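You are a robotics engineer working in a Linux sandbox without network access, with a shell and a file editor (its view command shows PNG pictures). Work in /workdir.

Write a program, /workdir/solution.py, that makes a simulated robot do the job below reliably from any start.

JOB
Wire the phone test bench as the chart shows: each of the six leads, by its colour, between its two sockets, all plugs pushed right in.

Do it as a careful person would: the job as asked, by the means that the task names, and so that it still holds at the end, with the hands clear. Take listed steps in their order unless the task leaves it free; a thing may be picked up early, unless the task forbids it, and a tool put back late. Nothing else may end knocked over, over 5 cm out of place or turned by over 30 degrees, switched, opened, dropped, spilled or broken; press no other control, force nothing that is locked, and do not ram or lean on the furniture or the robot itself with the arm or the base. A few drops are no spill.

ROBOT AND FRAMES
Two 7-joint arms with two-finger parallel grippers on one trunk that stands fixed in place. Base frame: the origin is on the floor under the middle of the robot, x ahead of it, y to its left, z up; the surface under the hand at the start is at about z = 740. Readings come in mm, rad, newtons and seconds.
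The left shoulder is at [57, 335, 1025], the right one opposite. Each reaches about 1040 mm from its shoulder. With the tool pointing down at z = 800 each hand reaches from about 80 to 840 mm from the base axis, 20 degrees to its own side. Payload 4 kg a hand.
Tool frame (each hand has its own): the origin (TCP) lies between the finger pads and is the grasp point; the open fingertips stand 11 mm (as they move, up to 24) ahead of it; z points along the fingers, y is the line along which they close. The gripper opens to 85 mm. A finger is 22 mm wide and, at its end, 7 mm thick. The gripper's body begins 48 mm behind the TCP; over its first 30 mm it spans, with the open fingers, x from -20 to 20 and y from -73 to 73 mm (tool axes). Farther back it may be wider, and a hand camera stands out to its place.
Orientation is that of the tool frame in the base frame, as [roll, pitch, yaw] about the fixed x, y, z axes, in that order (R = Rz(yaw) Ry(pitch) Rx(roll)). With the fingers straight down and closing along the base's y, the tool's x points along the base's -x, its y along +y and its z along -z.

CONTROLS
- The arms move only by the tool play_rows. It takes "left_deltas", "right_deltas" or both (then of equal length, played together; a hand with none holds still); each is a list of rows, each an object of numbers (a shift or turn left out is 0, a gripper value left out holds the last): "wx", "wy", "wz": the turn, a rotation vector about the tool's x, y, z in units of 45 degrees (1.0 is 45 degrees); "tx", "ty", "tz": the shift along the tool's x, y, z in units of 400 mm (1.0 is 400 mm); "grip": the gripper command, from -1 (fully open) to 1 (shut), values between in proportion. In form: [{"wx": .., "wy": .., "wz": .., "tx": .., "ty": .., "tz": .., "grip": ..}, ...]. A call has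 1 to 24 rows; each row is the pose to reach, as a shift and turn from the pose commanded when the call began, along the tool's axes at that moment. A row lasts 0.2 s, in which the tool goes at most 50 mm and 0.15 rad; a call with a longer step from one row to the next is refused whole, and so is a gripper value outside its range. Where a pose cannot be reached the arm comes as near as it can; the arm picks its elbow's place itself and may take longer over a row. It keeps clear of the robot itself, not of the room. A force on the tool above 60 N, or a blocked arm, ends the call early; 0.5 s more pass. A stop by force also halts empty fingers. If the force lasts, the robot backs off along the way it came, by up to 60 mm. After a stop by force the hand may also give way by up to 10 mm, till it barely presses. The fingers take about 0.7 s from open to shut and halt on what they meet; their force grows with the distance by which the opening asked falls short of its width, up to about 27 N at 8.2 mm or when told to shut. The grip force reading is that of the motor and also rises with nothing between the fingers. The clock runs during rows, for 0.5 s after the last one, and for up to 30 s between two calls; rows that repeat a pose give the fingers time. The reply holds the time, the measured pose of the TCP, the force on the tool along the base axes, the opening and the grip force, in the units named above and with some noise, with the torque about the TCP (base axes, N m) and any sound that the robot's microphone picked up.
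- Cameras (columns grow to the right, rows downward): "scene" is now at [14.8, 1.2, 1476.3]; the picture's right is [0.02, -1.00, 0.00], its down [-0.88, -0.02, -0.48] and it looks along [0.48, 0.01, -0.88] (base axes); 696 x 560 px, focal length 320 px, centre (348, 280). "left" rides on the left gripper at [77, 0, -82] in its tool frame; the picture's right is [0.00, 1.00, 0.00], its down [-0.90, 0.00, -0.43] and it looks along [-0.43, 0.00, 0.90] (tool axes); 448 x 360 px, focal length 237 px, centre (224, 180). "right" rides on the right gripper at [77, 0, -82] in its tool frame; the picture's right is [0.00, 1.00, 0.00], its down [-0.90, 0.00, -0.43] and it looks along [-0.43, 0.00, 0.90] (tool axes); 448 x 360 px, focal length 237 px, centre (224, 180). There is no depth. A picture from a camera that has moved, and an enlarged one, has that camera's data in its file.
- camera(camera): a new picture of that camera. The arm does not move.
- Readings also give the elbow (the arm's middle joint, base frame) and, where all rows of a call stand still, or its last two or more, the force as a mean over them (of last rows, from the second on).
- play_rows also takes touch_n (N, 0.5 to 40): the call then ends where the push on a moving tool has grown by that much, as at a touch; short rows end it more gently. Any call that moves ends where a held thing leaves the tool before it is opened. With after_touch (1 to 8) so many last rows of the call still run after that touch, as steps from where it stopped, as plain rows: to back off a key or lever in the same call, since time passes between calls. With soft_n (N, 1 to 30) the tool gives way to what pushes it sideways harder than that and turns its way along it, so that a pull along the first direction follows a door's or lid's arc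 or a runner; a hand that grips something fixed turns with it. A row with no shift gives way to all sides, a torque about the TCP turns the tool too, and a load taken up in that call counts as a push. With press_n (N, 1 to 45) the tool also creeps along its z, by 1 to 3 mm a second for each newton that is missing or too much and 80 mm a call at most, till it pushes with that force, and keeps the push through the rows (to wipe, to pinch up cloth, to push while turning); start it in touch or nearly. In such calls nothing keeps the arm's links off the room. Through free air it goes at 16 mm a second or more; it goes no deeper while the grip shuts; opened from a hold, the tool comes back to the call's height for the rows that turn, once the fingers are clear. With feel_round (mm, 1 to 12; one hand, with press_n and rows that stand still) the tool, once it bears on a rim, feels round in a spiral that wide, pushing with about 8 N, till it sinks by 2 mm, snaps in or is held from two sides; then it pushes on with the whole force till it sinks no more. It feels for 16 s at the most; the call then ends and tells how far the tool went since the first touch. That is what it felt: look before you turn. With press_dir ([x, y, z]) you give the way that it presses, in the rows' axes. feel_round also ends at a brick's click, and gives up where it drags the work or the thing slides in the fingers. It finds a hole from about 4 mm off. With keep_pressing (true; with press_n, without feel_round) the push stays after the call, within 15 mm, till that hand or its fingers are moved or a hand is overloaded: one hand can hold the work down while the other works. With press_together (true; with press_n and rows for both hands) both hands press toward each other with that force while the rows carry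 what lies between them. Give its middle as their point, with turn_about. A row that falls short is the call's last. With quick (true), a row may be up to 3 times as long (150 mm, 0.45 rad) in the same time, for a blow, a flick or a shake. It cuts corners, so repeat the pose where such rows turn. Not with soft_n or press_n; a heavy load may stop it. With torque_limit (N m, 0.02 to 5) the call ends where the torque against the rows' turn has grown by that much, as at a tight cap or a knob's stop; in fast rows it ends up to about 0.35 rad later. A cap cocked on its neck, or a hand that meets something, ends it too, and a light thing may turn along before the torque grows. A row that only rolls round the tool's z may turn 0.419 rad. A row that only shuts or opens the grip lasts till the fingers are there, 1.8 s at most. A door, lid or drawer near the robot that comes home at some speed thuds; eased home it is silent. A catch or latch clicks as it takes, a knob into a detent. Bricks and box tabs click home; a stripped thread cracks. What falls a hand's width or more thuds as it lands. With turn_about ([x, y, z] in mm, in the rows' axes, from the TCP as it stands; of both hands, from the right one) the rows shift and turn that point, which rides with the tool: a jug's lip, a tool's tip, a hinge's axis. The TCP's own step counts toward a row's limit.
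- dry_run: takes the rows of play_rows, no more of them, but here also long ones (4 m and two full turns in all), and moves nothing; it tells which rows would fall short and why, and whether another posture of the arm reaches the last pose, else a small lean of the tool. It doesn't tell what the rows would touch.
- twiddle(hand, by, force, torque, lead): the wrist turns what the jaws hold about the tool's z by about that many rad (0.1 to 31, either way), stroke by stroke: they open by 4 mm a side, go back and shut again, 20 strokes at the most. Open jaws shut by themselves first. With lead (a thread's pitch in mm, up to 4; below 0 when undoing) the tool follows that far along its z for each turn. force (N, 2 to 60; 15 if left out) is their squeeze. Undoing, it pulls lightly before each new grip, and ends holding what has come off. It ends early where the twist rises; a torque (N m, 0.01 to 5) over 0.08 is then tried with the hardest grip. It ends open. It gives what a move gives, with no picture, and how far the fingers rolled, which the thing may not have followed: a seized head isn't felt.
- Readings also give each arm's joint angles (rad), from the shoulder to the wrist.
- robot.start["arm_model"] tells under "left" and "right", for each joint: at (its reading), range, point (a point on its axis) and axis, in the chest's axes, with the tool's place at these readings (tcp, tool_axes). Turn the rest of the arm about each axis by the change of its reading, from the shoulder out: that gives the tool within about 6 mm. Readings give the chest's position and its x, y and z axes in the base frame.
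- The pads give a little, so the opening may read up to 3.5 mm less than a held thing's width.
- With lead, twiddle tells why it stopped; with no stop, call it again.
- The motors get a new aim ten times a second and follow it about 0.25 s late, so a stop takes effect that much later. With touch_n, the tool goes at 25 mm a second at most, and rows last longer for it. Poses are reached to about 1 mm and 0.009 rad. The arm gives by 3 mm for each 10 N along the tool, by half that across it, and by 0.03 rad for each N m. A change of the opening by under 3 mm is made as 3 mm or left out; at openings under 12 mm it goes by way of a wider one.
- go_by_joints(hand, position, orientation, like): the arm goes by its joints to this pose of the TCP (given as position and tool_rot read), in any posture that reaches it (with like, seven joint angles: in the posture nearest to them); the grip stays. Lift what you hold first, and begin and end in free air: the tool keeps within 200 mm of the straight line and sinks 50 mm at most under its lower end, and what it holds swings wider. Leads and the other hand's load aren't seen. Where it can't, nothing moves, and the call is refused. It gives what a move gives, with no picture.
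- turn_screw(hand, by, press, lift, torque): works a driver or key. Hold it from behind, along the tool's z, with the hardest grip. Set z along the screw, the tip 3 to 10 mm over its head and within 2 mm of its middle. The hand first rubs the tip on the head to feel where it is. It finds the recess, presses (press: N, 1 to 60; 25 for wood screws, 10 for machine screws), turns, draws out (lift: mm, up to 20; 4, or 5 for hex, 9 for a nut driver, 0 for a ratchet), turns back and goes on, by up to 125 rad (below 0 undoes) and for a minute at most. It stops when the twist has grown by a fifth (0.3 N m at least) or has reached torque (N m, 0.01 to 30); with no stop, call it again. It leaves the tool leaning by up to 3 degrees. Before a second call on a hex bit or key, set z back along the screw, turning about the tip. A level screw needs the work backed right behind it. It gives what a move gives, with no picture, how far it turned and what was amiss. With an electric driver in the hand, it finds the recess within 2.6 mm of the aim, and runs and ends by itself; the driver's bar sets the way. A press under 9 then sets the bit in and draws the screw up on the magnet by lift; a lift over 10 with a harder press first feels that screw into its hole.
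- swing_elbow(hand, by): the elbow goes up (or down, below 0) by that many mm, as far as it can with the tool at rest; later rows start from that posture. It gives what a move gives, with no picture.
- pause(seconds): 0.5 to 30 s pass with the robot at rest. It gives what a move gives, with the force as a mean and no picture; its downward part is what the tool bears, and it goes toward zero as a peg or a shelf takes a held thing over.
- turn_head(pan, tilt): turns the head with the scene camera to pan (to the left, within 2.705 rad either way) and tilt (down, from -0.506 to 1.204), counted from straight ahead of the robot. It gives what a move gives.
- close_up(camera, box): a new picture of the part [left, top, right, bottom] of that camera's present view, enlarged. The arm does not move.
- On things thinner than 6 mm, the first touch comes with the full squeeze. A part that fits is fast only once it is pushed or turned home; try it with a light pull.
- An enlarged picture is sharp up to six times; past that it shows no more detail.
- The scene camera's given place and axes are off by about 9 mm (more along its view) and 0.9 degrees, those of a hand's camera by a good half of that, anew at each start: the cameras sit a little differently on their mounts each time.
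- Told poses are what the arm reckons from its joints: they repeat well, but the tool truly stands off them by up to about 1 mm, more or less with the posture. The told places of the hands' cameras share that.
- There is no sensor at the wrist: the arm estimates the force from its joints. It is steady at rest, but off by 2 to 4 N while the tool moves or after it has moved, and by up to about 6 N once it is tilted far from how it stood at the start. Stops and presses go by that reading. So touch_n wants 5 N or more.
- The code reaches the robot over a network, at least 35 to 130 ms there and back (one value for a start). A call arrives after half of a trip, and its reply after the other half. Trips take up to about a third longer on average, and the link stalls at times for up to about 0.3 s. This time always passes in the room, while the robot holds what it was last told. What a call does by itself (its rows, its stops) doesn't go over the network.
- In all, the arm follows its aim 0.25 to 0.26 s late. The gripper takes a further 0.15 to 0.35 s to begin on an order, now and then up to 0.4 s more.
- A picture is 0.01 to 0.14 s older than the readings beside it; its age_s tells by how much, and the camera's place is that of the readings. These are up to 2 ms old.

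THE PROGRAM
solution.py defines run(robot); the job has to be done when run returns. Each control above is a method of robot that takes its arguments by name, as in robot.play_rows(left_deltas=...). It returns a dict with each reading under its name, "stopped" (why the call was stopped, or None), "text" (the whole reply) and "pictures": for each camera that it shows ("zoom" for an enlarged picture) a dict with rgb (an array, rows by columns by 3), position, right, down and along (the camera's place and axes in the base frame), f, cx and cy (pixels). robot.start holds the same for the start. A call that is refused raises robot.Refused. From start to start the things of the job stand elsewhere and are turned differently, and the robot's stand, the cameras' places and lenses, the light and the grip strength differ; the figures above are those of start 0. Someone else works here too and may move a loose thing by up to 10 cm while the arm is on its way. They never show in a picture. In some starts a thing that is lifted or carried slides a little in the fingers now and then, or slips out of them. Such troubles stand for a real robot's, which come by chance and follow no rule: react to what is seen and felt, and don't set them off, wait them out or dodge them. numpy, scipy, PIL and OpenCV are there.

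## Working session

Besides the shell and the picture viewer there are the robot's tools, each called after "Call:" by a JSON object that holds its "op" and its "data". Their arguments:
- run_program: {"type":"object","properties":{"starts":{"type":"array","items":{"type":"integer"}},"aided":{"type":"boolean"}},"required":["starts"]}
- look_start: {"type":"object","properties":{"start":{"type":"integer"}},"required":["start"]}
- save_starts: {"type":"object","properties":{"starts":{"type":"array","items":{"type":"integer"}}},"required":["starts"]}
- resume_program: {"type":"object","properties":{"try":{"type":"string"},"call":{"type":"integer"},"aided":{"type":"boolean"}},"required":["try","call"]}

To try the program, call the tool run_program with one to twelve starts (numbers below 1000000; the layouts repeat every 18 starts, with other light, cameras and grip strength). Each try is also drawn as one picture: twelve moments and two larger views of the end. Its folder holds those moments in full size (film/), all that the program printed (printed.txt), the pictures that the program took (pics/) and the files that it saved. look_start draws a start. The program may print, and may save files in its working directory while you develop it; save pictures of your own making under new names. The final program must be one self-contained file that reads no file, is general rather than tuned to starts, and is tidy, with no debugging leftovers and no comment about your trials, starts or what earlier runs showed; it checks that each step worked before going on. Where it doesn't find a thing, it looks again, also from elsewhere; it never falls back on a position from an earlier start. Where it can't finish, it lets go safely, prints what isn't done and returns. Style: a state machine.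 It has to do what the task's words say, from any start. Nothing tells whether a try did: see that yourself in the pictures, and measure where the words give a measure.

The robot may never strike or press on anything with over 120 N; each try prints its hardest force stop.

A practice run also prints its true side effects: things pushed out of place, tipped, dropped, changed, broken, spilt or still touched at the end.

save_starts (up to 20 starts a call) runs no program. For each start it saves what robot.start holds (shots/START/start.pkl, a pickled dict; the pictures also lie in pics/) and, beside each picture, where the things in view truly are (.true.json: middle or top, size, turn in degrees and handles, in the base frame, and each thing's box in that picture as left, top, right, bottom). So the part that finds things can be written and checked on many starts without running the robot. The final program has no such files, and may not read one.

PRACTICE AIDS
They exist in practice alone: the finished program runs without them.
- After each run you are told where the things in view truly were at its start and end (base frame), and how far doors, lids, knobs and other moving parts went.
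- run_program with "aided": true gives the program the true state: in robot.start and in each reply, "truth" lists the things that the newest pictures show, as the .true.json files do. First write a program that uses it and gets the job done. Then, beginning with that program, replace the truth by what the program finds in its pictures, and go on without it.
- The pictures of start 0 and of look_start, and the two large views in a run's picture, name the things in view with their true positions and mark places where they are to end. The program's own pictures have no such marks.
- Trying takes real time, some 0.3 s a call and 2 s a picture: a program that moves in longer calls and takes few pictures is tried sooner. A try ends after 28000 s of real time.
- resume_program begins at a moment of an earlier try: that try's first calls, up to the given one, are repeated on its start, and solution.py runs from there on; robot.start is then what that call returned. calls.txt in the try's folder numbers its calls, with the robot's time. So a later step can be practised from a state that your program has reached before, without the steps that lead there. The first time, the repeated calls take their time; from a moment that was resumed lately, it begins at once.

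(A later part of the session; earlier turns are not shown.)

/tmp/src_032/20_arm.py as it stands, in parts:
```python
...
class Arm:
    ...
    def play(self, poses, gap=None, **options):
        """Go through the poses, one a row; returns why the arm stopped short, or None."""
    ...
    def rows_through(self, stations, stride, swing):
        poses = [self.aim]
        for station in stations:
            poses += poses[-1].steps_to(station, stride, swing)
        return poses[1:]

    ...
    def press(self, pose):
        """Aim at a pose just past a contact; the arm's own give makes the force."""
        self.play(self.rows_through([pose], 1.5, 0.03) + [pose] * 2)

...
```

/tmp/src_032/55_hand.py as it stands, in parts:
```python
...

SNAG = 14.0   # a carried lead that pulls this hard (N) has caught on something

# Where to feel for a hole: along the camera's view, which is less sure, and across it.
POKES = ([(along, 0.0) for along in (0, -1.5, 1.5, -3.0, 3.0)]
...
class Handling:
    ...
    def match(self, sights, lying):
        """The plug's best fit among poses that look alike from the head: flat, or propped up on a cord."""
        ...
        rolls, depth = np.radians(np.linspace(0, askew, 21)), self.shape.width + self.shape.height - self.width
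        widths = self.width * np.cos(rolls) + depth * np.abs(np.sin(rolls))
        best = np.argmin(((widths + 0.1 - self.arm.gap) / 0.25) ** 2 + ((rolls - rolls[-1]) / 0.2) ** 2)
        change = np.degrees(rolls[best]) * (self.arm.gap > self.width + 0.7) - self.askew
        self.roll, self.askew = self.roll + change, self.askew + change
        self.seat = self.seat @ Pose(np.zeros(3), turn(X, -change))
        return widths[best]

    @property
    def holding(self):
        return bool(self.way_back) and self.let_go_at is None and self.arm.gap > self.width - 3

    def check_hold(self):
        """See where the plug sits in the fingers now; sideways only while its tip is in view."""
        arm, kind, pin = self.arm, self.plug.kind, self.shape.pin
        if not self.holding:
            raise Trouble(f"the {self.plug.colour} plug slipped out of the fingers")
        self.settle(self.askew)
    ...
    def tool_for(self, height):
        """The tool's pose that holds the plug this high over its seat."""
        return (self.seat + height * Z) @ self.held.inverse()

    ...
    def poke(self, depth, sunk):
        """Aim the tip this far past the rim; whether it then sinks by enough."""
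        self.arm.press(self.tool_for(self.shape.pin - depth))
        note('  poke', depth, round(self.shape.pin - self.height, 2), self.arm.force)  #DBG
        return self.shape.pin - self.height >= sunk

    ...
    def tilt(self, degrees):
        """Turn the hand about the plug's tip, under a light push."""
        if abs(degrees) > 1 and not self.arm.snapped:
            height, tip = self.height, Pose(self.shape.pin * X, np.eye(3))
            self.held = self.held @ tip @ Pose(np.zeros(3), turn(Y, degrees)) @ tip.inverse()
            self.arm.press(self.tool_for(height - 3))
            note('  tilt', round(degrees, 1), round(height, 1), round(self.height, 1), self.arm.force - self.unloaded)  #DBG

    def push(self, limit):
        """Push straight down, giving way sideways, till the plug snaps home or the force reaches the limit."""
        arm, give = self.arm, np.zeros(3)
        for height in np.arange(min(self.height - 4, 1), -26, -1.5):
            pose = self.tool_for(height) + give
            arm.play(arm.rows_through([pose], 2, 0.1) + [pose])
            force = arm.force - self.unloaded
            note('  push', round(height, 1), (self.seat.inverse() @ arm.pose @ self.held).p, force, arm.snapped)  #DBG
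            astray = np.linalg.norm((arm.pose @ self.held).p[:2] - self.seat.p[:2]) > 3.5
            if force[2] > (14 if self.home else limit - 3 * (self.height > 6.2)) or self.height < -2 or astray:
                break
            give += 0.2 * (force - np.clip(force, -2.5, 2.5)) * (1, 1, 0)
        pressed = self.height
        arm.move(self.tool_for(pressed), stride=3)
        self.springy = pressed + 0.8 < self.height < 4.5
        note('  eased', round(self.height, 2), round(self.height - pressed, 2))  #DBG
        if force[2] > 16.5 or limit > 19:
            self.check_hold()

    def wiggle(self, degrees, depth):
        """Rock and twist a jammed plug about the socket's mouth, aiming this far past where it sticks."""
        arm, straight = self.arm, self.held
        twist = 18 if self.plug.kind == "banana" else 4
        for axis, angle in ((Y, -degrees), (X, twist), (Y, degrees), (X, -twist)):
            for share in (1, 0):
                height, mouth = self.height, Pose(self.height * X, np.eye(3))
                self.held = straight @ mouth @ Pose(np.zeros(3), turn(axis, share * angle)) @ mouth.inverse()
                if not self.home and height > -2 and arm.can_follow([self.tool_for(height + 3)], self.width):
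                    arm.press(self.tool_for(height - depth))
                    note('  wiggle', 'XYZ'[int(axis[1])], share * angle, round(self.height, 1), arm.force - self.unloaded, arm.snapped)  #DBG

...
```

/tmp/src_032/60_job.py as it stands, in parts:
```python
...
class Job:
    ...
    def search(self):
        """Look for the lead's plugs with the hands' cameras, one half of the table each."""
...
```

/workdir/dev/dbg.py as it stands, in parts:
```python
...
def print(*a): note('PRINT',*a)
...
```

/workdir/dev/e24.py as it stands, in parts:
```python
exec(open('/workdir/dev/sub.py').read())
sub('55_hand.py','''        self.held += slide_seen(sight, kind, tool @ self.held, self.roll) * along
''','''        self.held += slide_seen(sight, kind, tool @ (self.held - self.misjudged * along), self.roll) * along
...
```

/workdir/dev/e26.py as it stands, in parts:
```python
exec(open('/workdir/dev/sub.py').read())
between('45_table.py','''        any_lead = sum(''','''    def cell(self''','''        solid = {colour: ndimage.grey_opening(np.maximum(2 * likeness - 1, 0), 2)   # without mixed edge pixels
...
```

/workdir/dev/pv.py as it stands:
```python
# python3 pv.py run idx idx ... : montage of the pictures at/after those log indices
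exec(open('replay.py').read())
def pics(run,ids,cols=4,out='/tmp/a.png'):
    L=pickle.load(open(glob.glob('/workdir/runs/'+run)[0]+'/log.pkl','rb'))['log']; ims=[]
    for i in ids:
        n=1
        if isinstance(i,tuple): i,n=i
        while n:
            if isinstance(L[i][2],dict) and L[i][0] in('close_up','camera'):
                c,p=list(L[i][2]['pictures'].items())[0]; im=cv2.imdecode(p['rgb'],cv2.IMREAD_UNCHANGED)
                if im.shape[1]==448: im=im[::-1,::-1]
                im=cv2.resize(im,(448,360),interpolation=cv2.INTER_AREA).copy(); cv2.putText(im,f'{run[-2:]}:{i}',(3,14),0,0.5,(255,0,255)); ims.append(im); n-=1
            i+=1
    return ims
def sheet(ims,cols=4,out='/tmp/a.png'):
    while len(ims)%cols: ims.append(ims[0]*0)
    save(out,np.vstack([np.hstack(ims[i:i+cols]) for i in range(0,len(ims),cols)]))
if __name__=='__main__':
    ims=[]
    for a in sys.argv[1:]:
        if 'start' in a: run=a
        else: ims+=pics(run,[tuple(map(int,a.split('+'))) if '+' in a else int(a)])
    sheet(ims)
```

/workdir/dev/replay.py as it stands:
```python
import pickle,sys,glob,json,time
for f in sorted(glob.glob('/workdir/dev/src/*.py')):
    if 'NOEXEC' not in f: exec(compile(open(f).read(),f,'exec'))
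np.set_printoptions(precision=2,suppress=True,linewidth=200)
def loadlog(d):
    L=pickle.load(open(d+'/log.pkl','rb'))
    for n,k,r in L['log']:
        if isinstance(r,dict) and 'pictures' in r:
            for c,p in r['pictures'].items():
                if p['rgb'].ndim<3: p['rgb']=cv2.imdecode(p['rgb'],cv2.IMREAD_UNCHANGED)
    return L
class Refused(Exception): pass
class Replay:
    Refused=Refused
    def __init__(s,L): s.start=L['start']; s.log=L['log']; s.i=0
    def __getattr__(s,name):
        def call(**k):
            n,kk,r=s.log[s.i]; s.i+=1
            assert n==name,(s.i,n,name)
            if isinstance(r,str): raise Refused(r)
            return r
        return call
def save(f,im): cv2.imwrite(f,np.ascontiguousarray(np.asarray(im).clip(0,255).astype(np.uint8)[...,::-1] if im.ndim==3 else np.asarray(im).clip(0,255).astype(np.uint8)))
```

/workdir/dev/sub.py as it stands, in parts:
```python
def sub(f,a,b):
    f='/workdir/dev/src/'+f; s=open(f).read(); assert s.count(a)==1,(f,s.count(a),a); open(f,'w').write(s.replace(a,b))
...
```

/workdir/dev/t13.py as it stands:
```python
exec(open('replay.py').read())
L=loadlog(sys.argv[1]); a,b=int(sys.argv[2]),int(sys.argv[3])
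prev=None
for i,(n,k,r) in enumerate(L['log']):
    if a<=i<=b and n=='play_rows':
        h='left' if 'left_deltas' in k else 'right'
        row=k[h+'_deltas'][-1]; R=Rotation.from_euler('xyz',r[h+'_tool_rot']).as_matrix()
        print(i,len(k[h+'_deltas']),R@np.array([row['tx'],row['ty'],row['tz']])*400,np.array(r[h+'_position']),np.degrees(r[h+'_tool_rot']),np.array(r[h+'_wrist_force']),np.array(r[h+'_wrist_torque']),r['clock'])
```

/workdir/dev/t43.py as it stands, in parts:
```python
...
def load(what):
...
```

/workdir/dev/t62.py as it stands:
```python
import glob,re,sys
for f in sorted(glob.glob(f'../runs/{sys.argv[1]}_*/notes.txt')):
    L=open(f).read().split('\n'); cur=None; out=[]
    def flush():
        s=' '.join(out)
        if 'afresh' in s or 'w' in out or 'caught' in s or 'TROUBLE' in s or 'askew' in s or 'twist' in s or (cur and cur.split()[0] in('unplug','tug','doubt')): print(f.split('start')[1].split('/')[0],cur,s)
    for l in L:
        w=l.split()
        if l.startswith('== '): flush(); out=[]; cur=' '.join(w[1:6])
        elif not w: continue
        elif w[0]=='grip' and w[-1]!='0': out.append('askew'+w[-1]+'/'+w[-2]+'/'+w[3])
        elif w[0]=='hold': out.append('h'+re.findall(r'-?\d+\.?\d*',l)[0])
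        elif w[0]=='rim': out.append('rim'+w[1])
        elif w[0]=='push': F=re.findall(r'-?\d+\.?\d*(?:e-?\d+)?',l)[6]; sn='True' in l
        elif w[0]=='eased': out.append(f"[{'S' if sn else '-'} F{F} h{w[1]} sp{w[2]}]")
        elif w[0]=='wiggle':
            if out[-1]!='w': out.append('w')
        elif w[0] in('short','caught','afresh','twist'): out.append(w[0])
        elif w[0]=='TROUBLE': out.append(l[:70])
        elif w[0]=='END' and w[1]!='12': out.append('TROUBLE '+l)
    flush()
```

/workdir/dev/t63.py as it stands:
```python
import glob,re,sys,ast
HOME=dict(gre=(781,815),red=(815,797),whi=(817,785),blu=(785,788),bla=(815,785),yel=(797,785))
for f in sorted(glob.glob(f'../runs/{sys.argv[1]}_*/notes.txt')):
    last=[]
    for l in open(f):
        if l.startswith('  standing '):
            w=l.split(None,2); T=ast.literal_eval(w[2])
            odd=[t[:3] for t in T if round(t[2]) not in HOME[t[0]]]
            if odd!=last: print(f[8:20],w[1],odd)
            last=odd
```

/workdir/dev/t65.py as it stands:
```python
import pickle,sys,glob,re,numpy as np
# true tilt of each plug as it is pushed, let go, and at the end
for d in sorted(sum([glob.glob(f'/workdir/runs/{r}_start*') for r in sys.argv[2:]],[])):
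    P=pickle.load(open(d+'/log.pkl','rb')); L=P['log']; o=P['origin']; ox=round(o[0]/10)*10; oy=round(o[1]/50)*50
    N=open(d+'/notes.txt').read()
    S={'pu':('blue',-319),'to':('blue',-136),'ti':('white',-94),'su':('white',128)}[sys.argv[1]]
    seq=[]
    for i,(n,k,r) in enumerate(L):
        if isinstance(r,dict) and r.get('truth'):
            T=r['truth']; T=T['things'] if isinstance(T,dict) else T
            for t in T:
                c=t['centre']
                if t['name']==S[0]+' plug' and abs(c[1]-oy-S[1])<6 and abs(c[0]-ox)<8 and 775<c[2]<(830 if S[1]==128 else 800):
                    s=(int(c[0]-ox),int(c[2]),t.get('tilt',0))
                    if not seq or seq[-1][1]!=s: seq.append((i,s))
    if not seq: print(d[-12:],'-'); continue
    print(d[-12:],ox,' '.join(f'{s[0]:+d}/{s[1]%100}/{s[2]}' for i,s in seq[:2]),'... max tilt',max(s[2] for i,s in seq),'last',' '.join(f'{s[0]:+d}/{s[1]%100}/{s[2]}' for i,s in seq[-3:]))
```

```bash
cd /workdir/dev; sed -n '555,600p' ../runs/032_start107/notes.txt | cut -c1-120; cat > t67.py <<'EOF'
import pickle,sys
L=pickle.load(open(f'/workdir/runs/{sys.argv[1]}/log.pkl','rb'))['log']
a,b=int(sys.argv[3]),int(sys.argv[4]); last=None; out=[]
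for i,(n,k,r) in list(enumerate(L))[a:b]:
    if isinstance(r,dict) and r.get('truth'):
        T=r['truth']; T=T['things'] if isinstance(T,dict) else T
        s=[(*[int(c) for c in t['centre']],int(t['yaw']),t.get('tilt')) for t in T if t['name']==sys.argv[2]+' plug']
        s=max(s,key=lambda s:s[2]) if s else None
        if s!=last: out.append(f'{i}:{s}'.replace(' ',''))
        last=s
print(' '.join(out))
EOF
python3 t67.py 032_start107 white 945 1000
```

```text
== white supply usb right 30 1.7 [-236.54  -95.55    4.45] -165 floor 0.8 call 934 1566.2
  fine [-237.88  -94.74    7.04] [-0.01 -0.44  0.9 ] 0.92 moved [-1.34  0.81  2.59] flat 7.058579274441627 0.93
  grip 37 1.7 18.0 [-0.03 -0.29 -0.  ] 0.99 None [ 9.09 -0.   33.97] roll -16 -16
  hold [ 0.75 -0.97  0.  ] -0.7 18.0 [2.3 0.8 0.2]
  crowd 0 1
  hold [0. 0. 0.] -0.7 18.0 [ 1.   0.9 -0.3]
  socket [ 0.78 -0.63  0.  ] 0.83
  rim 0.96 [ 1.5  1.3 -1.3]
  poke 4.0 1.14 [-0.8  0.2  2.1]
  poke 7.5 1.86 [-1.6 -0.4  5.2]
  twist 9
  poke 7.5 2.54 [ 0.1 -1.7  5. ]
  found 0 0.0 -0.6
  push 1.0 [-6.5  -0.23 -0.07] [-2.  -1.3  6.6] False
  push -0.5 [-6.54 -0.33 -0.12] [-2.6 -1.6  8.4] False
  push -2.0 [-6.49 -0.34 -0.38] [-2.7 -1.8  9.3] False
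  push -3.5 [-6.31 -0.15 -1.09] [-2.8 -2.  10. ] False
  push -5.0 [-6.3  -0.21 -1.3 ] [-2.5 -2.1 11.8] False
  push -6.5 [-6.25 -0.49 -1.81] [-2.5 -1.9 12.7] False
  push -8.0 [-6.02 -0.45 -3.26] [-2.3 -1.8 14.1] False
  push -9.5 [-5.96 -0.48 -3.33] [-1.5 -1.1 14.9] False
  push -11.0 [-5.91 -0.56 -3.58] [-1.9 -1.5 16. ] False
  eased 7.34 1.43
  wiggle Y -4 6.1 [-0.2 -3.2  9.1] False
  wiggle Y 0 5.8 [-0.6 -3.1  8.9] False
  wiggle X 4 5.6 [-0.5 -1.1  8.4] False
  wiggle X 0 6.2 [-1.3 -2.   8.4] False
  wiggle Y 4 5.8 [-1.3 -1.1  9.8] False
  wiggle Y 0 6.1 [-0.4 -3.2 10. ] False
  wiggle X -4 6.5 [-0.4 -0.1  9.7] False
  wiggle X 0 6.2 [2.1 0.5 7.5] False
  push 1.0 [-6.12 -0.24 -2.69] [2.6 1.6 3.8] False
  push -0.5 [-6.12 -0.34 -2.67] [1.8 1.2 4.8] False
  push -2.0 [-6.16 -0.3  -2.73] [0.9 0.5 7.1] False
  push -3.5 [-6.11 -0.35 -2.68] [0.4 0.2 8.1] False
  push -5.0 [-6.15 -0.28 -2.65] [-0.6 -0.5 10.2] False
  push -6.5 [-6.07 -0.24 -2.68] [-1.  -0.8 11.3] False
  push -8.0 [-6.02 -0.35 -2.93] [-1.6 -1.3 13.2] False
  push -9.5 [-5.84 -0.77 -3.48] [-1.7 -1.5 14.2] False
  eased 7.15 1.31
  hold [-1.25  0.    0.  ] -0.7 15.9 [ 5.8  2.5 -0.7]
  wiggle Y 0 6.7 [-0.5 -0.2  8. ] False
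  wiggle X 4 7.1 [-0.5 -1.9 11.1] False
  wiggle X 0 6.6 [-0.2 -0.6  8.9] False
  wiggle Y 7 6.2 [-1.  -0.1  9.8] False
  wiggle Y 0 6.5 [ 0.1  0.1 10.6] False
945:(483,-91,798,104,90) 947:(579,19,835,108,53) 948:(680,130,846,108,1) 949:(710,128,849,92,0) 952:(708,125,832,92,1) 953:(709,125,826,92,1) 954:(709,125,826,92,0) 955:(709,125,828,92,1) 956:(710,128,828,92,1) 957:(710,129,825,92,0) 958:(710,129,824,92,1) 959:(712,128,824,86,4) 960:(711,128,824,82,4) 962:(712,128,824,82,5) 963:(712,128,824,82,6) 965:(712,128,824,82,7) 966:(713,128,824,82,9) 967:(713,128,824,82,10) 969:(713,127,825,81,9) 970:(712,128,824,81,5) 971:(713,127,824,81,8) 972:(713,128,824,85,9) 973:(713,128,824,81,8) 974:(714,127,824,81,13) 975:(713,128,824,81,9) 976:(713,128,824,77,9) 977:(713,128,824,81,9) 985:(713,128,824,81,10) 986:(713,127,825,81,9) 988:(713,129,824,96,8) 989:(713,129,824,99,8) 990:(713,129,824,95,8) 991:(715,129,824,95,15) 992:(713,129,824,94,8) 993:(713,128,823,91,8) 994:(713,129,824,94,8) 995:(713,129,824,94,9) 998:(713,129,824,94,8)
```

```bash
cd /workdir/dev; cat > t68.py <<'EOF'
import sys,glob,re,numpy as np
A=[];F=[];LE=[]
for d in sorted(sum([glob.glob(f'/workdir/runs/{r}_start*') for r in sys.argv[1:]],[])):
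    N=open(d+'/notes.txt').read()
    for blk in re.split(r'\n(?===)',N):
        m=re.match(r'== (\w+) (supply usb|tester in|tester out|phone usb) (left|right) (\d+)',blk)
        g=re.search(r'  grip (\d+)',blk)
        if not m or not g: continue
        for grp in re.findall(r'((?:  push.*\n)+)',blk):
            P=np.array([[float(x) for x in re.findall(r'-?\d+\.\d*(?:e-?\d+)?|-?\d+',l)] for l in grp.splitlines()])
            if len(P)<4 or np.ptp(P[:,1])>1.5: continue
            give=np.r_[0,np.cumsum(0.2*(P[:,4]-np.clip(P[:,4],-2.5,2.5)))[:-1]]
            dx=-P[:,3]-give; dz=-P[:,1]-P[:,0]
            D=np.c_[dx,dz][1:]; f=P[1:,[4,6]]
            A.append(D-D.mean(0)); F.append(f-f.mean(0)); LE+= [int(g[1])]*len(D)
A=np.vstack(A);F=np.vstack(F);LE=np.array(LE)
for s in (LE>0,LE<=37,LE==45,LE>=53):
    K=np.linalg.lstsq(A[s],F[s],rcond=None)[0].T; print(s.sum(),K.round(2).tolist(),'ratio',round(-K[0,1]/K[0,0],2),'res',(F[s]-A[s]@K.T).std(0).round(2))
EOF
python3 t68.py 028 029 030 032
```

```text
510 [[1.4, -0.46], [-0.61, 1.25]] ratio 0.33 res [0.54 0.68]
128 [[1.33, -0.47], [-0.76, 1.22]] ratio 0.35 res [0.57 0.64]
341 [[1.44, -0.46], [-0.52, 1.24]] ratio 0.32 res [0.53 0.69]
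41 [[1.48, -0.51], [-1.11, 1.43]] ratio 0.35 res [0.53 0.49]
```

```bash
cd /workdir/dev; cat > t69.py <<'EOF'
import pickle,sys,glob,re,numpy as np
from scipy.spatial.transform import Rotation
S={335:'B',245:'B',207:'B',169:'B',128:'A',39:'B',-9:'B',-94:'A',-136:'A',-223:'B',-265:'B',-319:'C'}
out={k:[] for k in 'BAC'}
for d in sorted(sum([glob.glob(f'/workdir/runs/{r}_start*') for r in sys.argv[1:]],[])):
    P=pickle.load(open(d+'/log.pkl','rb')); L=P['log']; o=P['origin']; ox=round(o[0]/10)*10; oy=round(o[1]/50)*50
    for i in range(1,len(L)-2):
        if L[i][0]==L[i-1][0]=='close_up' and L[i][1]['camera']!='scene' and L[i+1][0]=='play_rows':
            h=L[i][1]['camera']; r=L[i-2][2]
            if not isinstance(r,dict) or 'truth' not in r: continue
            T=r['truth']; T=T['things'] if isinstance(T,dict) else T
            R=Rotation.from_euler('xyz',r[h+'_tool_rot']).as_matrix(); back=-R[:2,2]/np.linalg.norm(R[:2,2])
            for t in T:
                c=np.array(t['centre'])
                if 'plug' in t['name'] and t.get('tilt',90)<3 and np.linalg.norm(c-r[h+'_position'])<45:
                    y=min(S,key=lambda y:abs(c[1]-oy-y))
                    off=c[:2]-(ox,oy+y)
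                    if np.abs(off).max()<8: out[S[y]].append((off@back,h=='left'))
for k,v in out.items():
    v=np.array(v,float)
    print(k,len(v),'toward hand: mean',v[:,0].mean().round(2),'sd',v[:,0].std().round(2),'left',v[v[:,1]==1,0].mean().round(2) if v[:,1].any() else None,'right',v[v[:,1]==0,0].mean().round(2))
EOF
python3 t69.py 028 029 030 032
```

```text
B 217 toward hand: mean 0.49 sd 0.91 left 0.62 right 0.08
A 104 toward hand: mean 0.16 sd 0.94 left -0.05 right 0.22
C 34 toward hand: mean -0.18 sd 1.5 left 0.0 right -0.19
```

```bash
cd /workdir/dev; cat > /tmp/e.py <<'EOF'
exec(open('/workdir/dev/sub.py').read())
f='55_hand.py'
sub(f,'''SNAG = 14.0   # a carried lead that pulls this hard (N) has caught on something
''','''SNAG = 14.0   # a carried lead that pulls this hard (N) has caught on something
YIELD = 0.3   # how far the leaning hand gives way forwards for each mm that it gives way upwards
''')
sub(f,'''    @property
    def height(self):''','''    def pressing(self, height, depth):
        """The pose to aim at for a straight push, this far past the height at which the plug bears."""
        return self.tool_for(height - depth) + YIELD * depth * self.seat.R[:, 2]

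    @property
    def height(self):''')
sub(f,"self.arm.press(self.tool_for(self.shape.pin - depth))","self.arm.press(self.pressing(self.shape.pin, depth))")
sub(f,"self.arm.press(self.tool_for(height - 3))","self.arm.press(self.pressing(height, 3))")
sub(f,"arm.press(self.tool_for(height - depth))","arm.press(self.pressing(height, depth))")
sub(f,'''        arm, give = self.arm, np.zeros(3)
        for height in np.arange(min(self.height - 4, 1), -26, -1.5):
            pose = self.tool_for(height) + give
            arm.play(arm.rows_through([pose], 2, 0.1) + [pose])
            force = arm.force - self.unloaded
''','''        arm, give, bearing = self.arm, np.zeros(3), min(self.height, 4)
        for height in np.arange(min(self.height - 4, 1), -26, -1.5):
            pose = self.pressing(bearing, bearing - height) + give
            arm.play(arm.rows_through([pose], 2, 0.1) + [pose])
            force, bearing = arm.force - self.unloaded, self.height
''')
EOF
python3 /tmp/e.py; ./build.sh; rm -rf /tmp/src_033; cp -r src /tmp/src_033
```

```text
built
```

Call:
{"op": "run_program", "data": {"starts": [115,88,93,118,119,120], "aided": true}}

```text
start 115: the program ran to its end; ended at 1153 s after 618 calls; force stops 0; side effects: none; picture: runs/033_start115/film.png
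truly, at the start (base frame, mm): black lead middle [380.0, -36.0, 742.0]; black plug middle [377.0, 284.0, 745.0], turned 0.0 degrees; black plug middle [381.0, -355.0, 745.0], turned -180.0 degrees; green lead middle [444.0, 254.0, 743.0]; green plug middle [459.0, 402.0, 745.0], turned -6.0 degrees; green plug middle [428.0, 105.0, 745.0], turned 174.0 degrees; white lead middle [521.0, -215.0, 742.0]; white plug middle [527.0, -24.0, 744.0], turned 5.0 degrees; white plug middle [492.0, -405.0, 744.0], turned 169.0 degrees; red lead middle [541.0, 298.0, 743.0]; red plug middle [573.0, 454.0, 745.0], turned -12.0 degrees; red plug middle [506.0, 142.0, 745.0], turned 168.0 degrees; blue lead middle [470.0, -88.0, 742.0]; blue plug middle [465.0, 89.0, 744.0], turned 1.0 degrees; blue plug middle [473.0, -264.0, 744.0], turned -179.0 degrees; yellow lead middle [567.0, -54.0, 742.0]
truly, at the end (base frame, mm): black lead middle [599.0, -29.0, 805.0]; black plug middle [610.0, 207.0, 815.0], turned 89.0 degrees; black plug middle [610.0, -265.0, 785.0], turned 20.0 degrees; green lead middle [625.0, 310.0, 871.0]; green plug middle [610.0, 335.0, 781.0], turned 90.0 degrees; green plug middle [610.0, 245.0, 815.0], turned 90.0 degrees; white lead middle [621.0, 17.0, 839.0]; white plug middle [610.0, 128.0, 817.0], turned 90.0 degrees; white plug middle [610.0, -94.0, 785.0], turned 90.0 degrees; red lead middle [637.0, 118.0, 869.0]; red plug middle [610.0, 169.0, 815.0], turned 66.0 degrees; red plug middle [610.0, 39.0, 797.0], turned 90.0 degrees; blue lead middle [633.0, -224.0, 866.0]; blue plug middle [610.0, -136.0, 785.0], turned 89.0 degrees; blue plug middle [611.0, -319.0, 788.0], turned 89.0 degrees; yellow lead middle [653.0, -100.0, 836.0]

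start 88: the program ran to its end; ended at 1037 s after 596 calls; force stops 0; side effects: none; picture: runs/033_start88/film.png
truly, at the start (base frame, mm): black lead middle [344.0, -107.0, 742.0]; black plug middle [346.0, 213.0, 745.0], turned -1.0 degrees; black plug middle [339.0, -426.0, 745.0], turned 179.0 degrees; green lead middle [372.0, 227.0, 743.0]; green plug middle [368.0, 377.0, 745.0], turned 1.0 degrees; green plug middle [374.0, 78.0, 745.0], turned -179.0 degrees; white lead middle [387.0, -249.0, 742.0]; white plug middle [392.0, -57.0, 744.0], turned -2.0 degrees; white plug middle [379.0, -441.0, 744.0], turned 178.0 degrees; red lead middle [457.0, 190.0, 743.0]; red plug middle [491.0, 345.0, 745.0], turned -13.0 degrees; red plug middle [420.0, 34.0, 745.0], turned 167.0 degrees; blue lead middle [481.0, -283.0, 742.0]; blue plug middle [435.0, -113.0, 744.0], turned 15.0 degrees; blue plug middle [524.0, -454.0, 744.0], turned -165.0 degrees; yellow lead middle [481.0, -53.0, 742.0]
truly, at the end (base frame, mm): black lead middle [550.0, -79.0, 805.0]; black plug middle [560.0, 157.0, 815.0], turned 90.0 degrees; black plug middle [560.0, -315.0, 785.0], turned 45.0 degrees; green lead middle [575.0, 260.0, 872.0]; green plug middle [560.0, 285.0, 781.0], turned 41.0 degrees; green plug middle [560.0, 195.0, 815.0], turned 90.0 degrees; white lead middle [570.0, -32.0, 835.0]; white plug middle [560.0, 78.0, 817.0], turned 90.0 degrees; white plug middle [560.0, -144.0, 785.0], turned 89.0 degrees; red lead middle [589.0, 68.0, 866.0]; red plug middle [560.0, 119.0, 815.0], turned 91.0 degrees; red plug middle [560.0, -11.0, 797.0], turned 90.0 degrees; blue lead middle [605.0, -280.0, 827.0]; blue plug middle [560.0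, -185.0, 785.0], turned 90.0 degrees; blue plug middle [560.0, -369.0, 788.0], turned 89.0 degrees; yellow lead middle [610.0, -157.0, 842.0]

start 93: the program ran to its end; ended at 1135 s after 647 calls; force stops 0; side effects: none; picture: runs/033_start93/film.png
truly, at the start (base frame, mm): black lead middle [408.0, -59.0, 743.0]; black plug middle [474.0, 247.0, 745.0], turned -32.0 degrees; black plug middle [392.0, -377.0, 745.0], turned 178.0 degrees; green lead middle [414.0, 234.0, 743.0]; green plug middle [394.0, 382.0, 745.0], turned 7.0 degrees; green plug middle [432.0, 86.0, 745.0], turned -173.0 degrees; white lead middle [437.0, -273.0, 742.0]; white plug middle [431.0, -82.0, 744.0], turned 2.0 degrees; white plug middle [441.0, -466.0, 744.0], turned -179.0 degrees; red lead middle [520.0, 68.0, 744.0]; red plug middle [481.0, 220.0, 745.0], turned -1.0 degrees; red plug middle [579.0, -79.0, 745.0], turned -162.0 degrees; blue lead middle [511.0, -181.0, 742.0]; blue plug middle [498.0, -5.0, 744.0], turned 4.0 degrees; blue plug middle [514.0, -357.0, 744.0], turned -180.0 degrees; yellow lead middle [542.0, -48.0, 742.0]
truly, at the end (base frame, mm): black lead middle [600.0, -79.0, 806.0]; black plug middle [610.0, 157.0, 815.0], turned 90.0 degrees; black plug middle [610.0, -315.0, 785.0], turned 20.0 degrees; green lead middle [625.0, 261.0, 871.0]; green plug middle [610.0, 285.0, 781.0], turned 90.0 degrees; green plug middle [610.0, 195.0, 815.0], turned 90.0 degrees; white lead middle [649.0, -38.0, 864.0]; white plug middle [610.0, 78.0, 817.0], turned 90.0 degrees; white plug middle [610.0, -144.0, 785.0], turned 89.0 degrees; red lead middle [645.0, 45.0, 864.0]; red plug middle [610.0, 119.0, 815.0], turned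 90.0 degrees; red plug middle [610.0, -11.0, 797.0], turned 120.0 degrees; blue lead middle [625.0, -269.0, 867.0]; blue plug middle [610.0, -186.0, 785.0], turned 91.0 degrees; blue plug middle [610.0, -369.0, 788.0], turned 89.0 degrees; yellow lead middle [639.0, -197.0, 865.0]

start 118: the program ran to its end; ended at 1342 s after 788 calls; force stops 0; side effects: none; picture: runs/033_start118/film.png
truly, at the start (base frame, mm): black lead middle [528.0, 23.0, 743.0]; black plug middle [524.0, 341.0, 745.0], turned -5.0 degrees; black plug middle [510.0, -294.0, 746.0], turned 177.0 degrees; green lead middle [410.0, 240.0, 743.0]; green plug middle [433.0, 388.0, 745.0], turned -9.0 degrees; green plug middle [385.0, 93.0, 745.0], turned 171.0 degrees; white lead middle [448.0, -94.0, 742.0]; white plug middle [469.0, 97.0, 744.0], turned -6.0 degrees; white plug middle [425.0, -285.0, 744.0], turned 174.0 degrees; red lead middle [536.0, 243.0, 744.0]; red plug middle [565.0, 400.0, 745.0], turned -10.0 degrees; red plug middle [499.0, 88.0, 746.0], turned 166.0 degrees; blue lead middle [524.0, -250.0, 742.0]; blue plug middle [480.0, -78.0, 744.0], turned 9.0 degrees; blue plug middle [566.0, -421.0, 744.0], turned -166.0 degrees; yellow lead middle [567.0, -65.0, 742.0]
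truly, at the end (base frame, mm): black lead middle [619.0, -46.0, 836.0]; black plug middle [610.0, 207.0, 815.0], turned 134.0 degrees; black plug middle [610.0, -265.0, 785.0], turned 89.0 degrees; green lead middle [626.0, 310.0, 871.0]; green plug middle [610.0, 335.0, 781.0], turned 90.0 degrees; green plug middle [610.0, 245.0, 815.0], turned 90.0 degrees; white lead middle [617.0, 11.0, 829.0]; white plug middle [610.0, 128.0, 817.0], turned 89.0 degrees; white plug middle [610.0, -94.0, 785.0], turned 89.0 degrees; red lead middle [609.0, 108.0, 820.0]; red plug middle [610.0, 169.0, 815.0], turned 90.0 degrees; red plug middle [610.0, 39.0, 797.0], turned 90.0 degrees; blue lead middle [625.0, -233.0, 867.0]; blue plug middle [609.0, -136.0, 785.0], turned 90.0 degrees; blue plug middle [610.0, -319.0, 788.0], turned 91.0 degrees; yellow lead middle [655.0, -108.0, 814.0]

start 119: the program ran to its end; ended at 1087 s after 621 calls; force stops 0; side effects: none; picture: runs/033_start119/film.png
truly, at the start (base frame, mm): black lead middle [337.0, 104.0, 742.0]; black plug middle [327.0, 424.0, 745.0], turned 1.0 degrees; black plug middle [343.0, -215.0, 745.0], turned -179.0 degrees; green lead middle [397.0, 381.0, 743.0]; green plug middle [378.0, 529.0, 745.0], turned 7.0 degrees; green plug middle [414.0, 232.0, 745.0], turned -173.0 degrees; white lead middle [474.0, -119.0, 742.0]; white plug middle [411.0, 62.0, 744.0], turned 18.0 degrees; white plug middle [531.0, -301.0, 744.0], turned -165.0 degrees; red lead middle [507.0, 278.0, 743.0]; red plug middle [503.0, 438.0, 745.0], turned 1.0 degrees; red plug middle [508.0, 119.0, 745.0], turned -179.0 degrees; blue lead middle [443.0, -155.0, 743.0]; blue plug middle [465.0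, 16.0, 744.0], turned -4.0 degrees; blue plug middle [468.0, -321.0, 744.0], turned -151.0 degrees; yellow lead middle [489.0, 146.0, 742.0]
truly, at the end (base frame, mm): black lead middle [553.0, 77.0, 809.0]; black plug middle [560.0, 307.0, 815.0], turned 135.0 degrees; black plug middle [560.0, -165.0, 785.0], turned 90.0 degrees; green lead middle [580.0, 407.0, 869.0]; green plug middle [560.0, 435.0, 781.0], turned 66.0 degrees; green plug middle [560.0, 345.0, 815.0], turned 66.0 degrees; white lead middle [565.0, 119.0, 822.0]; white plug middle [559.0, 228.0, 817.0], turned 90.0 degrees; white plug middle [560.0, 6.0, 785.0], turned 90.0 degrees; red lead middle [582.0, 190.0, 878.0]; red plug middle [560.0, 269.0, 815.0], turned 40.0 degrees; red plug middle [560.0, 139.0, 797.0], turned -179.0 degrees; blue lead middle [593.0, -125.0, 852.0]; blue plug middle [560.0, -219.0, 788.0], turned 89.0 degrees; yellow lead middle [606.0, -5.0, 837.0]; yellow plug middle [560.0, 91.0, 797.0], turned 91.0 degrees

start 120: the program ran to its end; ended at 1192 s after 661 calls; force stops 0; side effects: none; picture: runs/033_start120/film.png
truly, at the start (base frame, mm): black lead middle [559.0, -112.0, 742.0]; black plug middle [517.0, 204.0, 745.0], turned 8.0 degrees; black plug middle [595.0, -430.0, 745.0], turned -173.0 degrees; green lead middle [485.0, 247.0, 743.0]; green plug middle [491.0, 396.0, 745.0], turned -3.0 degrees; green plug middle [477.0, 97.0, 745.0], turned 177.0 degrees; white lead middle [440.0, -134.0, 742.0]; white plug middle [426.0, 58.0, 744.0], turned 4.0 degrees; white plug middle [452.0, -325.0, 744.0], turned -176.0 degrees; red lead middle [563.0, 280.0, 743.0]; red plug middle [563.0, 439.0, 745.0], turned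 -1.0 degrees; red plug middle [560.0, 120.0, 745.0], turned 179.0 degrees; blue lead middle [543.0, -123.0, 742.0]; blue plug middle [533.0, 54.0, 744.0], turned 3.0 degrees; blue plug middle [550.0, -299.0, 744.0], turned -177.0 degrees; yellow lead middle [592.0, 65.0, 742.0]
truly, at the end (base frame, mm): black lead middle [651.0, -27.0, 812.0]; black plug middle [660.0, 207.0, 815.0], turned 91.0 degrees; black plug middle [660.0, -265.0, 785.0], turned 91.0 degrees; green lead middle [676.0, 310.0, 871.0]; green plug middle [660.0, 335.0, 781.0], turned 91.0 degrees; green plug middle [660.0, 245.0, 815.0], turned 90.0 degrees; white lead middle [664.0, 2.0, 844.0]; white plug middle [660.0, 128.0, 817.0], turned 91.0 degrees; white plug middle [660.0, -94.0, 785.0], turned 90.0 degrees; red lead middle [658.0, 108.0, 819.0]; red plug middle [660.0, 169.0, 815.0], turned 65.0 degrees; red plug middle [660.0, 39.0, 797.0], turned 90.0 degrees; blue lead middle [678.0, -220.0, 867.0]; blue plug middle [660.0, -135.0, 785.0], turned 90.0 degrees; blue plug middle [660.0, -319.0, 788.0], turned 89.0 degrees; yellow lead middle [706.0, -105.0, 837.0]
```

```bash
cd /workdir/dev; python3 t66.py 033 | grep -v lean; python3 t62.py 033 | cut -c1-200; python3 t63.py 033; for s in pu to ti su; do python3 t65.py $s 033 | awk '{print $3,$8,$NF}' | tr '\n' '|'; echo; done
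```

```text
B 48 jam 9
   ok poke 0.08 drift at poke [-1.1 -0.3  0.9] drift in push [-0.2  0.1  0.4] fx [-1.5  0.2  1.4]
   jam poke 0.0 drift at poke [-0.2  0.1  1.4] drift in push [-0.2  0.2  0.6] fx [-1.4  0.3  1.8]
   pokes {-1.5: (2, 0), 0.0: (42, 9), 1.5: (4, 0)}
A 18 jam 0
   ok poke -0.25 drift at poke [-0.4  0.1  0.5] drift in push [0.1 0.8 1.5] fx [-2.1 -0.7  0.9]
118 red meter in left 45 h0.25 h0.25 rim-0.23 [- F19.5 h5.03 sp-0.21] h-2. w [S F15.6 h-1.22 sp0.03] h-0.5
118 red supply plus right 37 h-0.25 h0. rim-0.33 [- F20.5 h6.08 sp0.13] h-0.5 w [S F14.5 h0.33 sp0.07] h0.
118 yellow meter out right 45 h-1. h0.5 rim-0.26 [- F20.1 h4.12 sp-0.04] h-0.25 w [S F17. h-0.01 sp-0.02] h0.5
118 white tester in left 45 h0.25 h1. rim-0.29 twist twist [S F12.9 h-2.17 sp-0.07]
118 green earth point left 45 h0.75 h0. rim0.22 [- F20.3 h4.26 sp0.21] h-0.25 w [S F14.6 h0.29 sp0.05] h0.
118 black phone minus right 45 h2. h1.75 rim0.05 TROUBLE the black plug does not enter phone minus 567
118 black supply minus right 45 h-1. h0.5 rim0.3 [- F16.2 h6.54 sp-0.03] w [S F15.4 h-1.78 sp-0.46] h-1.25
119 yellow phone plus left 45 h0.5 h0. rim0.47 [- F20.2 h5.93 sp0.06] h-1. w [S F15.4 h-0.47 sp0.04] h0.
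120 yellow phone plus right 45 h-1.5 h0.25 rim1.39 [- F19.4 h5.2 sp-0.07] h-0.5 w [S F16.2 h0.36 sp0.05] h1.
120 white tester in left 45 askew1/1/17.2 h-0.75 h0.5 rim0.25 twist [S F15.5 h-0.66 sp-0.12]
120 blue tester out right 45 TROUBLE the fingers stand 0.0 mm apart on a plug of 16.0 mm 352
120 green earth point left 37 h0.5 h-0.25 rim-0.24 [- F20.2 h5.46 sp-0.09] h0. w [S F15.1 h-0.0 sp0.1] h0.
120 blue tester out right 45 h-0.25 h-0.5 rim1.71 twist [S F16. h0.13 sp0.2]
93 tug yellow right [ -52.11 
93 yellow meter out right 45 h-0.5 h0. rim0.64 [- F19.7 h4.12 sp-0.14] h0. w [S F15.4 h-0.42 sp-0.07] h-0.5
93 blue phone usb right 45 TROUBLE the fingers stand 15.6 mm apart on a plug of 13.0 mm 413
+2/95/1 9 +1/88/3|+5/97/0 1 +0/88/1|+1/96/2 3 +0/88/1|+3/95/1 2 +0/88/1|+1/95/0 1 +0/88/0|+0/95/1 3 +0/88/0|
+2/94/0 2 +0/85/0|-1/95/1 4 -1/85/2|+0/94/1 5 +0/85/1|+1/94/4 4 +0/85/2|+0/94/1 4 +0/85/2|+0/94/2 2 +0/85/0|
+0/94/0 3 +0/85/1|-1/95/7 7 +0/85/0|+0/94/1 1 +0/85/0|+0/94/8 8 +0/85/1|-1/95/3 3 +0/85/0|-1/95/2 2 +0/85/0|
+0/26/1 2 +0/17/0|+0/27/0 3 +0/17/1|-1/27/1 5 -1/17/2|+1/26/2 3 +0/17/0|+0/27/1 2 +0/17/0|-1/27/2 3 +0/17/0|/workdir/dev/t66.py:24: RuntimeWarning: Mean of empty slice.
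  print('  ',name,'poke',R[sel,1].mean().round(2),'drift at poke',np.percentile(off[sel],[10,50,90]).round(1),'drift in push',np.percentile(R[sel,3],[10,50,90]).round(1),'fx',np.percentile(R[sel,4],[10,50,90]).round(1))
numpy/_core/_methods.py:144: RuntimeWarning: invalid value encountered in scalar divide
  ret = ret.dtype.type(ret / rcount)
Traceback (most recent call last):
  File "/workdir/dev/t66.py", line 24, in <module>
    print('  ',name,'poke',R[sel,1].mean().round(2),'drift at poke',np.percentile(off[sel],[10,50,90]).round(1),'drift in push',np.percentile(R[sel,3],[10,50,90]).round(1),'fx',np.percentile(R[sel,4],[10,50,90]).round(1))
                                                                    ~~~~~~~~~~~~~^^^^^^^^^^^^^^^^^^^^^
IndexError: index -1 is out of bounds for axis 0 with size 0
```

```bash
cd /workdir/dev; grep -B48 'does not enter phone minus' ../runs/033_start118/notes.txt | grep -A60 '== black' | cut -c1-110 | head -40; python3 t67.py 033_start118 black 500 567 | cut -c1-900
```

```text
== black phone minus right 45 0.9 [-102.89 -304.09    5.5 ] -95 floor 0.8 call 477 804.1
  fine [-102.1  -303.17    4.62] [ 0.01 -0.09  1.  ] 0.72 moved [ 0.79  0.92 -0.88] flat 4.45018644834488 0.73
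  grip 45 0.9 10.8 [ 0.41  1.44 -0.  ] 0.95 None [ 5.82  0.   35.21] roll -4 0
  free [-83.28 310.33   5.5 ] [90, 106, 112] [True, False, False]
  hold [ 2.   -0.76  0.  ] -1.1 10.8 [-0.5  0.8  0. ]
  lay [-188.28  199.82    5.  ] 0 35 492
  crowd 0 1
  hold [1.75 0.   0.  ] -0.9 10.8 [-1.1  1.9 -0.5]
  socket [-1.08  0.23  0.  ] 0.94
  rim 0.05 [0.5 0.9 0.1]
  poke 4.0 0.24 [-0.4 -0.4  7.3]
  poke 4.0 0.54 [-1.5 -0.7  5.6]
  poke 6.5 0.73 [-3.  -1.4  9.7]
  poke 4.0 0.44 [0.  0.7 5.4]
  poke 6.5 0.53 [-0.2  0.3  8. ]
  poke 4.0 0.4 [-1.7  0.1  4.5]
  poke 6.5 0.51 [ 1.  -0.5  8.5]
  poke 4.0 0.76 [-0.6 -0.3  5.6]
  poke 6.5 1.03 [-1.4 -0.1  9.7]
  poke 4.0 0.94 [-0.1  0.6  5.1]
  poke 6.5 0.99 [-0.9  0.6  8.4]
  poke 4.0 0.8 [-2.3  0.   6.6]
  poke 6.5 0.89 [-2.1  0.5  9.8]
  poke 4.0 1.26 [0.1 0.8 4.9]
  poke 6.5 1.29 [-0.5  0.9  8.2]
  poke 4.0 0.96 [-0.7  0.7  4. ]
  poke 6.5 1.09 [-1.6  1.   6.7]
  poke 4.0 1.14 [-0.3  1.3  6. ]
  poke 6.5 1.19 [-1.1  0.9  9.2]
  poke 4.0 1.3 [-2.4 -0.1  5.7]
  poke 6.5 1.39 [-1.4 -0.2  8.8]
  poke 4.0 1.28 [-0.9  1.1  5.2]
  poke 6.5 1.35 [-0.5  1.1  7.9]
  poke 4.0 1.3 [-1.   0.1  5.9]
  poke 6.5 1.39 [-0.6 -0.4  9. ]
  poke 4.0 1.58 [-0.1  1.4  6.5]
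  poke 6.5 1.49 [-0.9  1.3  9.4]
  poke 4.0 1.44 [-1.2  1.6  3.6]
  poke 6.5 1.49 [-1.2  0.5  7.8]
PRINT the black plug does not enter phone minus
500:(608,-265,812,90,5) 503:(608,-269,808,90,5) 504:(608,-269,802,90,5) 505:(609,-269,800,90,5) 507:(608,-268,803,90,5) 508:(609,-264,803,90,5) 509:(609,-265,800,90,5) 510:(609,-264,803,90,6) 511:(611,-264,803,90,6) 512:(610,-265,800,90,6) 513:(611,-264,800,90,6) 514:(611,-264,803,90,7) 515:(608,-264,803,90,7) 516:(607,-265,800,90,6) 517:(608,-264,800,90,7) 518:(607,-264,803,90,8) 519:(611,-264,803,90,8) 520:(611,-264,800,90,8) 521:(611,-264,800,90,9) 522:(610,-264,803,90,9) 523:(605,-265,803,90,9) 524:(605,-265,800,90,9) 525:(605,-265,800,90,10) 526:(605,-265,803,90,11) 527:(608,-265,803,90,11) 528:(608,-266,800,90,10) 529:(608,-265,800,90,11) 530:(609,-265,803,90,11) 531:(609,-264,803,90,11) 532:(608,-264,800,90,11) 533:(608,-263,800,90,11) 534:(609,-263,803,90,12) 535:(607,-265,803,90,12) 536:(607,-265,800,90,11) 538:(607,-265,803,90,12) 539:(607,-264,803,90,12) 540:(606,-263,800,90,1
```

```bash
cd /workdir/dev; for r in 029 030 033; do echo $r twists $(cat ../runs/${r}_*/notes.txt | grep -c 'twist 9') pokes $(cat ../runs/${r}_*/notes.txt | grep -c -E 'poke (4.0|6.5|7.5|10.0)') found $(cat ../runs/${r}_*/notes.txt | grep -c 'found'); done; grep -A24 '== white tester in' ../runs/033_start118/notes.txt | grep -E 'rim|poke|twist|found|socket|grip' | tr '\n' '|'; echo; grep -A24 -E '== (white tester in|blue tester out)' ../runs/033_start120/notes.txt | grep -E '==|rim|poke|twist|found|socket|grip|TROU|fine' | cut -c1-100 | tr '\n' '|'; echo; grep -B5 'TROUBLE' ../runs/033_start93/notes.txt | cut -c1-160
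```

```text
029 twists 7 pokes 359 found 156
030 twists 5 pokes 349 found 158
033 twists 3 pokes 195 found 72
  grip 45 0.7 16.4 [-0.01  0.46  0.  ] 0.96 None [ 5.27  0.   37.03] roll 1 0|  socket [-0.18 -0.2  -0.  ] 0.91|  rim -0.29 [2.5 1.3 1.7]|  poke 4.0 -0.3 [0.1 2.6 7.5]|  poke 4.0 0.85 [1.8 1.  4.6]|  poke 7.5 1.89 [1.7 1.7 7.2]|  twist 9|  poke 7.5 1.73 [0.8 4.4 8.4]|  twist -9|  poke 7.5 2.03 [0.1 2.7 9.6]|  found -1.5 0.0 -1.7|
== white tester in left 45 0.8 [-142.38 -154.9     4.45] -125 floor 4.4 call 291 545.1|  fine [-142.54 -154.22    3.53] [-0.15  0.02  0.99] 0.93 moved [-0.16  0.68 -0.92] flat 4.675674337|  grip 45 0.7 17.2 [-0.18 -0.69 -0.  ] 0.98 None [ 4.97  0.   36.76] roll 1 1|  socket [ 0.7  -0.22  0.  ] 0.89|  rim 0.25 [-2.6  0.7  0.5]|  poke 4.0 -0.05 [-2.8  0.1  6.2]|  poke 4.0 0.9 [-2.   0.4  4.7]|  poke 7.5 1.64 [-2.1  1.4  7.9]|  twist 9|  poke 7.5 2.44 [-1.1  2.   6.4]|  found -1.5 0.0 -0.9|== blue tester out right 45 0.8 [-126.94   67.07    4.45] 90 floor 0.8 call 341 621.4|  fine [-127.49   64.88    3.8 ] [ 0.01 -0.    1.  ] 0.85 moved [-0.56 -2.19 -0.65] flat 3.737954808|TROUBLE the fingers stand 0.0 mm apart on a plug of 16.0 mm 352|== green supply earth left 45 0.8 [-184.91   87.17    5.5 ] -95 floor 0.8 call 360 651.0|  fine [-182.91   87.61    4.02] [0.   0.02 1.  ] 0.77 moved [ 2.    0.43 -1.48] flat 4.100661053602|  grip 45 0.8 10.9 [ 0.  -0.3  0. ] 0.96 None [ 5.56  0.   36.07] roll 0 0|  socket [ 0.83 -0.19 -0.  ] 0.97|  rim -0.4 [-2.6 -0.9 -0.7]|  poke 4.0 0.16 [-3.  -1.5  6.1]|  poke 4.0 2.76 [-0.2 -0.5  2.8]|  poke 6.5 3.49 [ 0.4 -0.6  4.3]|  found -1.5 0.0 -2.1|== blue tester out right 45 0.8 [-122.93   79.09    4.45] 90 floor 4.4 call 461 826.6|  fine [-122.01   76.87    4.29] [-0.  0.  1.] 0.83 moved [ 0.91 -2.22 -0.16] flat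 4.306605149075608|  grip 45 0.8 16.4 [ 1.29  0.1  -0.  ] 0.85 None [ 2.6  0.  37.7] roll 0 0|  socket [-0.  -0.8 -0. ] 0.84|  rim 1.71 [1.3 1.7 0. ]|  poke 4.0 1.08 [1.1 0.6 4.4]|  poke 7.5 1.7 [1.6 0.3 7.6]|  twist 9|  poke 7.5 2.4 [-0.5  1.7  8.7]|  found 0 0.0 1.0|
  standing 399 [('red', 119, 815.0, [788.0, 841.0]), ('whi', 78, 817.0, [795.0, 839.0]), ('red', -11, 797.0, [770.0, 823.0]), ('whi', -144, 785.0, [763.0, 807.0
plugs {'blue': [[-105.0, -356.0, 4.0, -140, 0.91]]}
== blue phone usb right 45 1.0 [-104.88 -356.17    4.45] -140 floor 0.8 call 402 695.7
  fine [-105.79 -357.4     3.8 ] [ 0.06 -0.05  1.  ] 0.79 moved [-0.91 -1.24 -0.65] flat 3.4596230886539843 0.68
PRINT the fingers stand 15.6 mm apart on a plug of 13.0 mm
TROUBLE the fingers stand 15.6 mm apart on a plug of 13.0 mm 413
```

```bash
cd /workdir/dev; python3 t67.py 033_start120 blue 341 354 | cut -c1-600; python3 t13.py ../runs/033_start120 347 353 | cut -c1-200;  python3 pv.py 033_start120 344+3 464+4 033_start93 405+3 416+2
```

```text
341:(533,54,744,4,90) 351:(538,66,747,-4,103) 352:(537,66,744,-1,90)
347 4 [59.92 56.55 -0.09] [533.4  39.1 845.6] [-179.91  -44.98   90.01] [-0.1  0.5 -0.3] [-0.12 -0.01  0.16] 634.0
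348 7 [  1.66  -2.07 -63.99] [535.6  36.1 781.7] [179.91 -44.98  94.08] [0.7 0.4 1.4] [-0.29  0.12  0.32] 636.3
350 7 [  1.     0.21 -16.  ] [536.7  36.9 766. ] [179.91 -45.09  94.08] [ 0.  -0.4 -0.6] [ 0.07 -0.08  0.21] 638.5
351 1 [0. 0. 0.] [537.6  36.  769.1] [179.68 -45.21  94.19] [ 0.4 -1.8  5.2] [-0.1   0.    0.08] 639.7
352 1 [0. 0. 0.] [537.3  35.6 769.8] [179.91 -45.09  94.14] [ 0.9  0.8 -0.4] [-0.15  0.04  0.17] 641.7
353 18 [  0.05 -63.67  63.61] [536.4 -27.1 829.5] [179.91 -45.09  94.14] [ 0.3  0.8 -0.3] [0.04 0.15 0.12] 645.9
```

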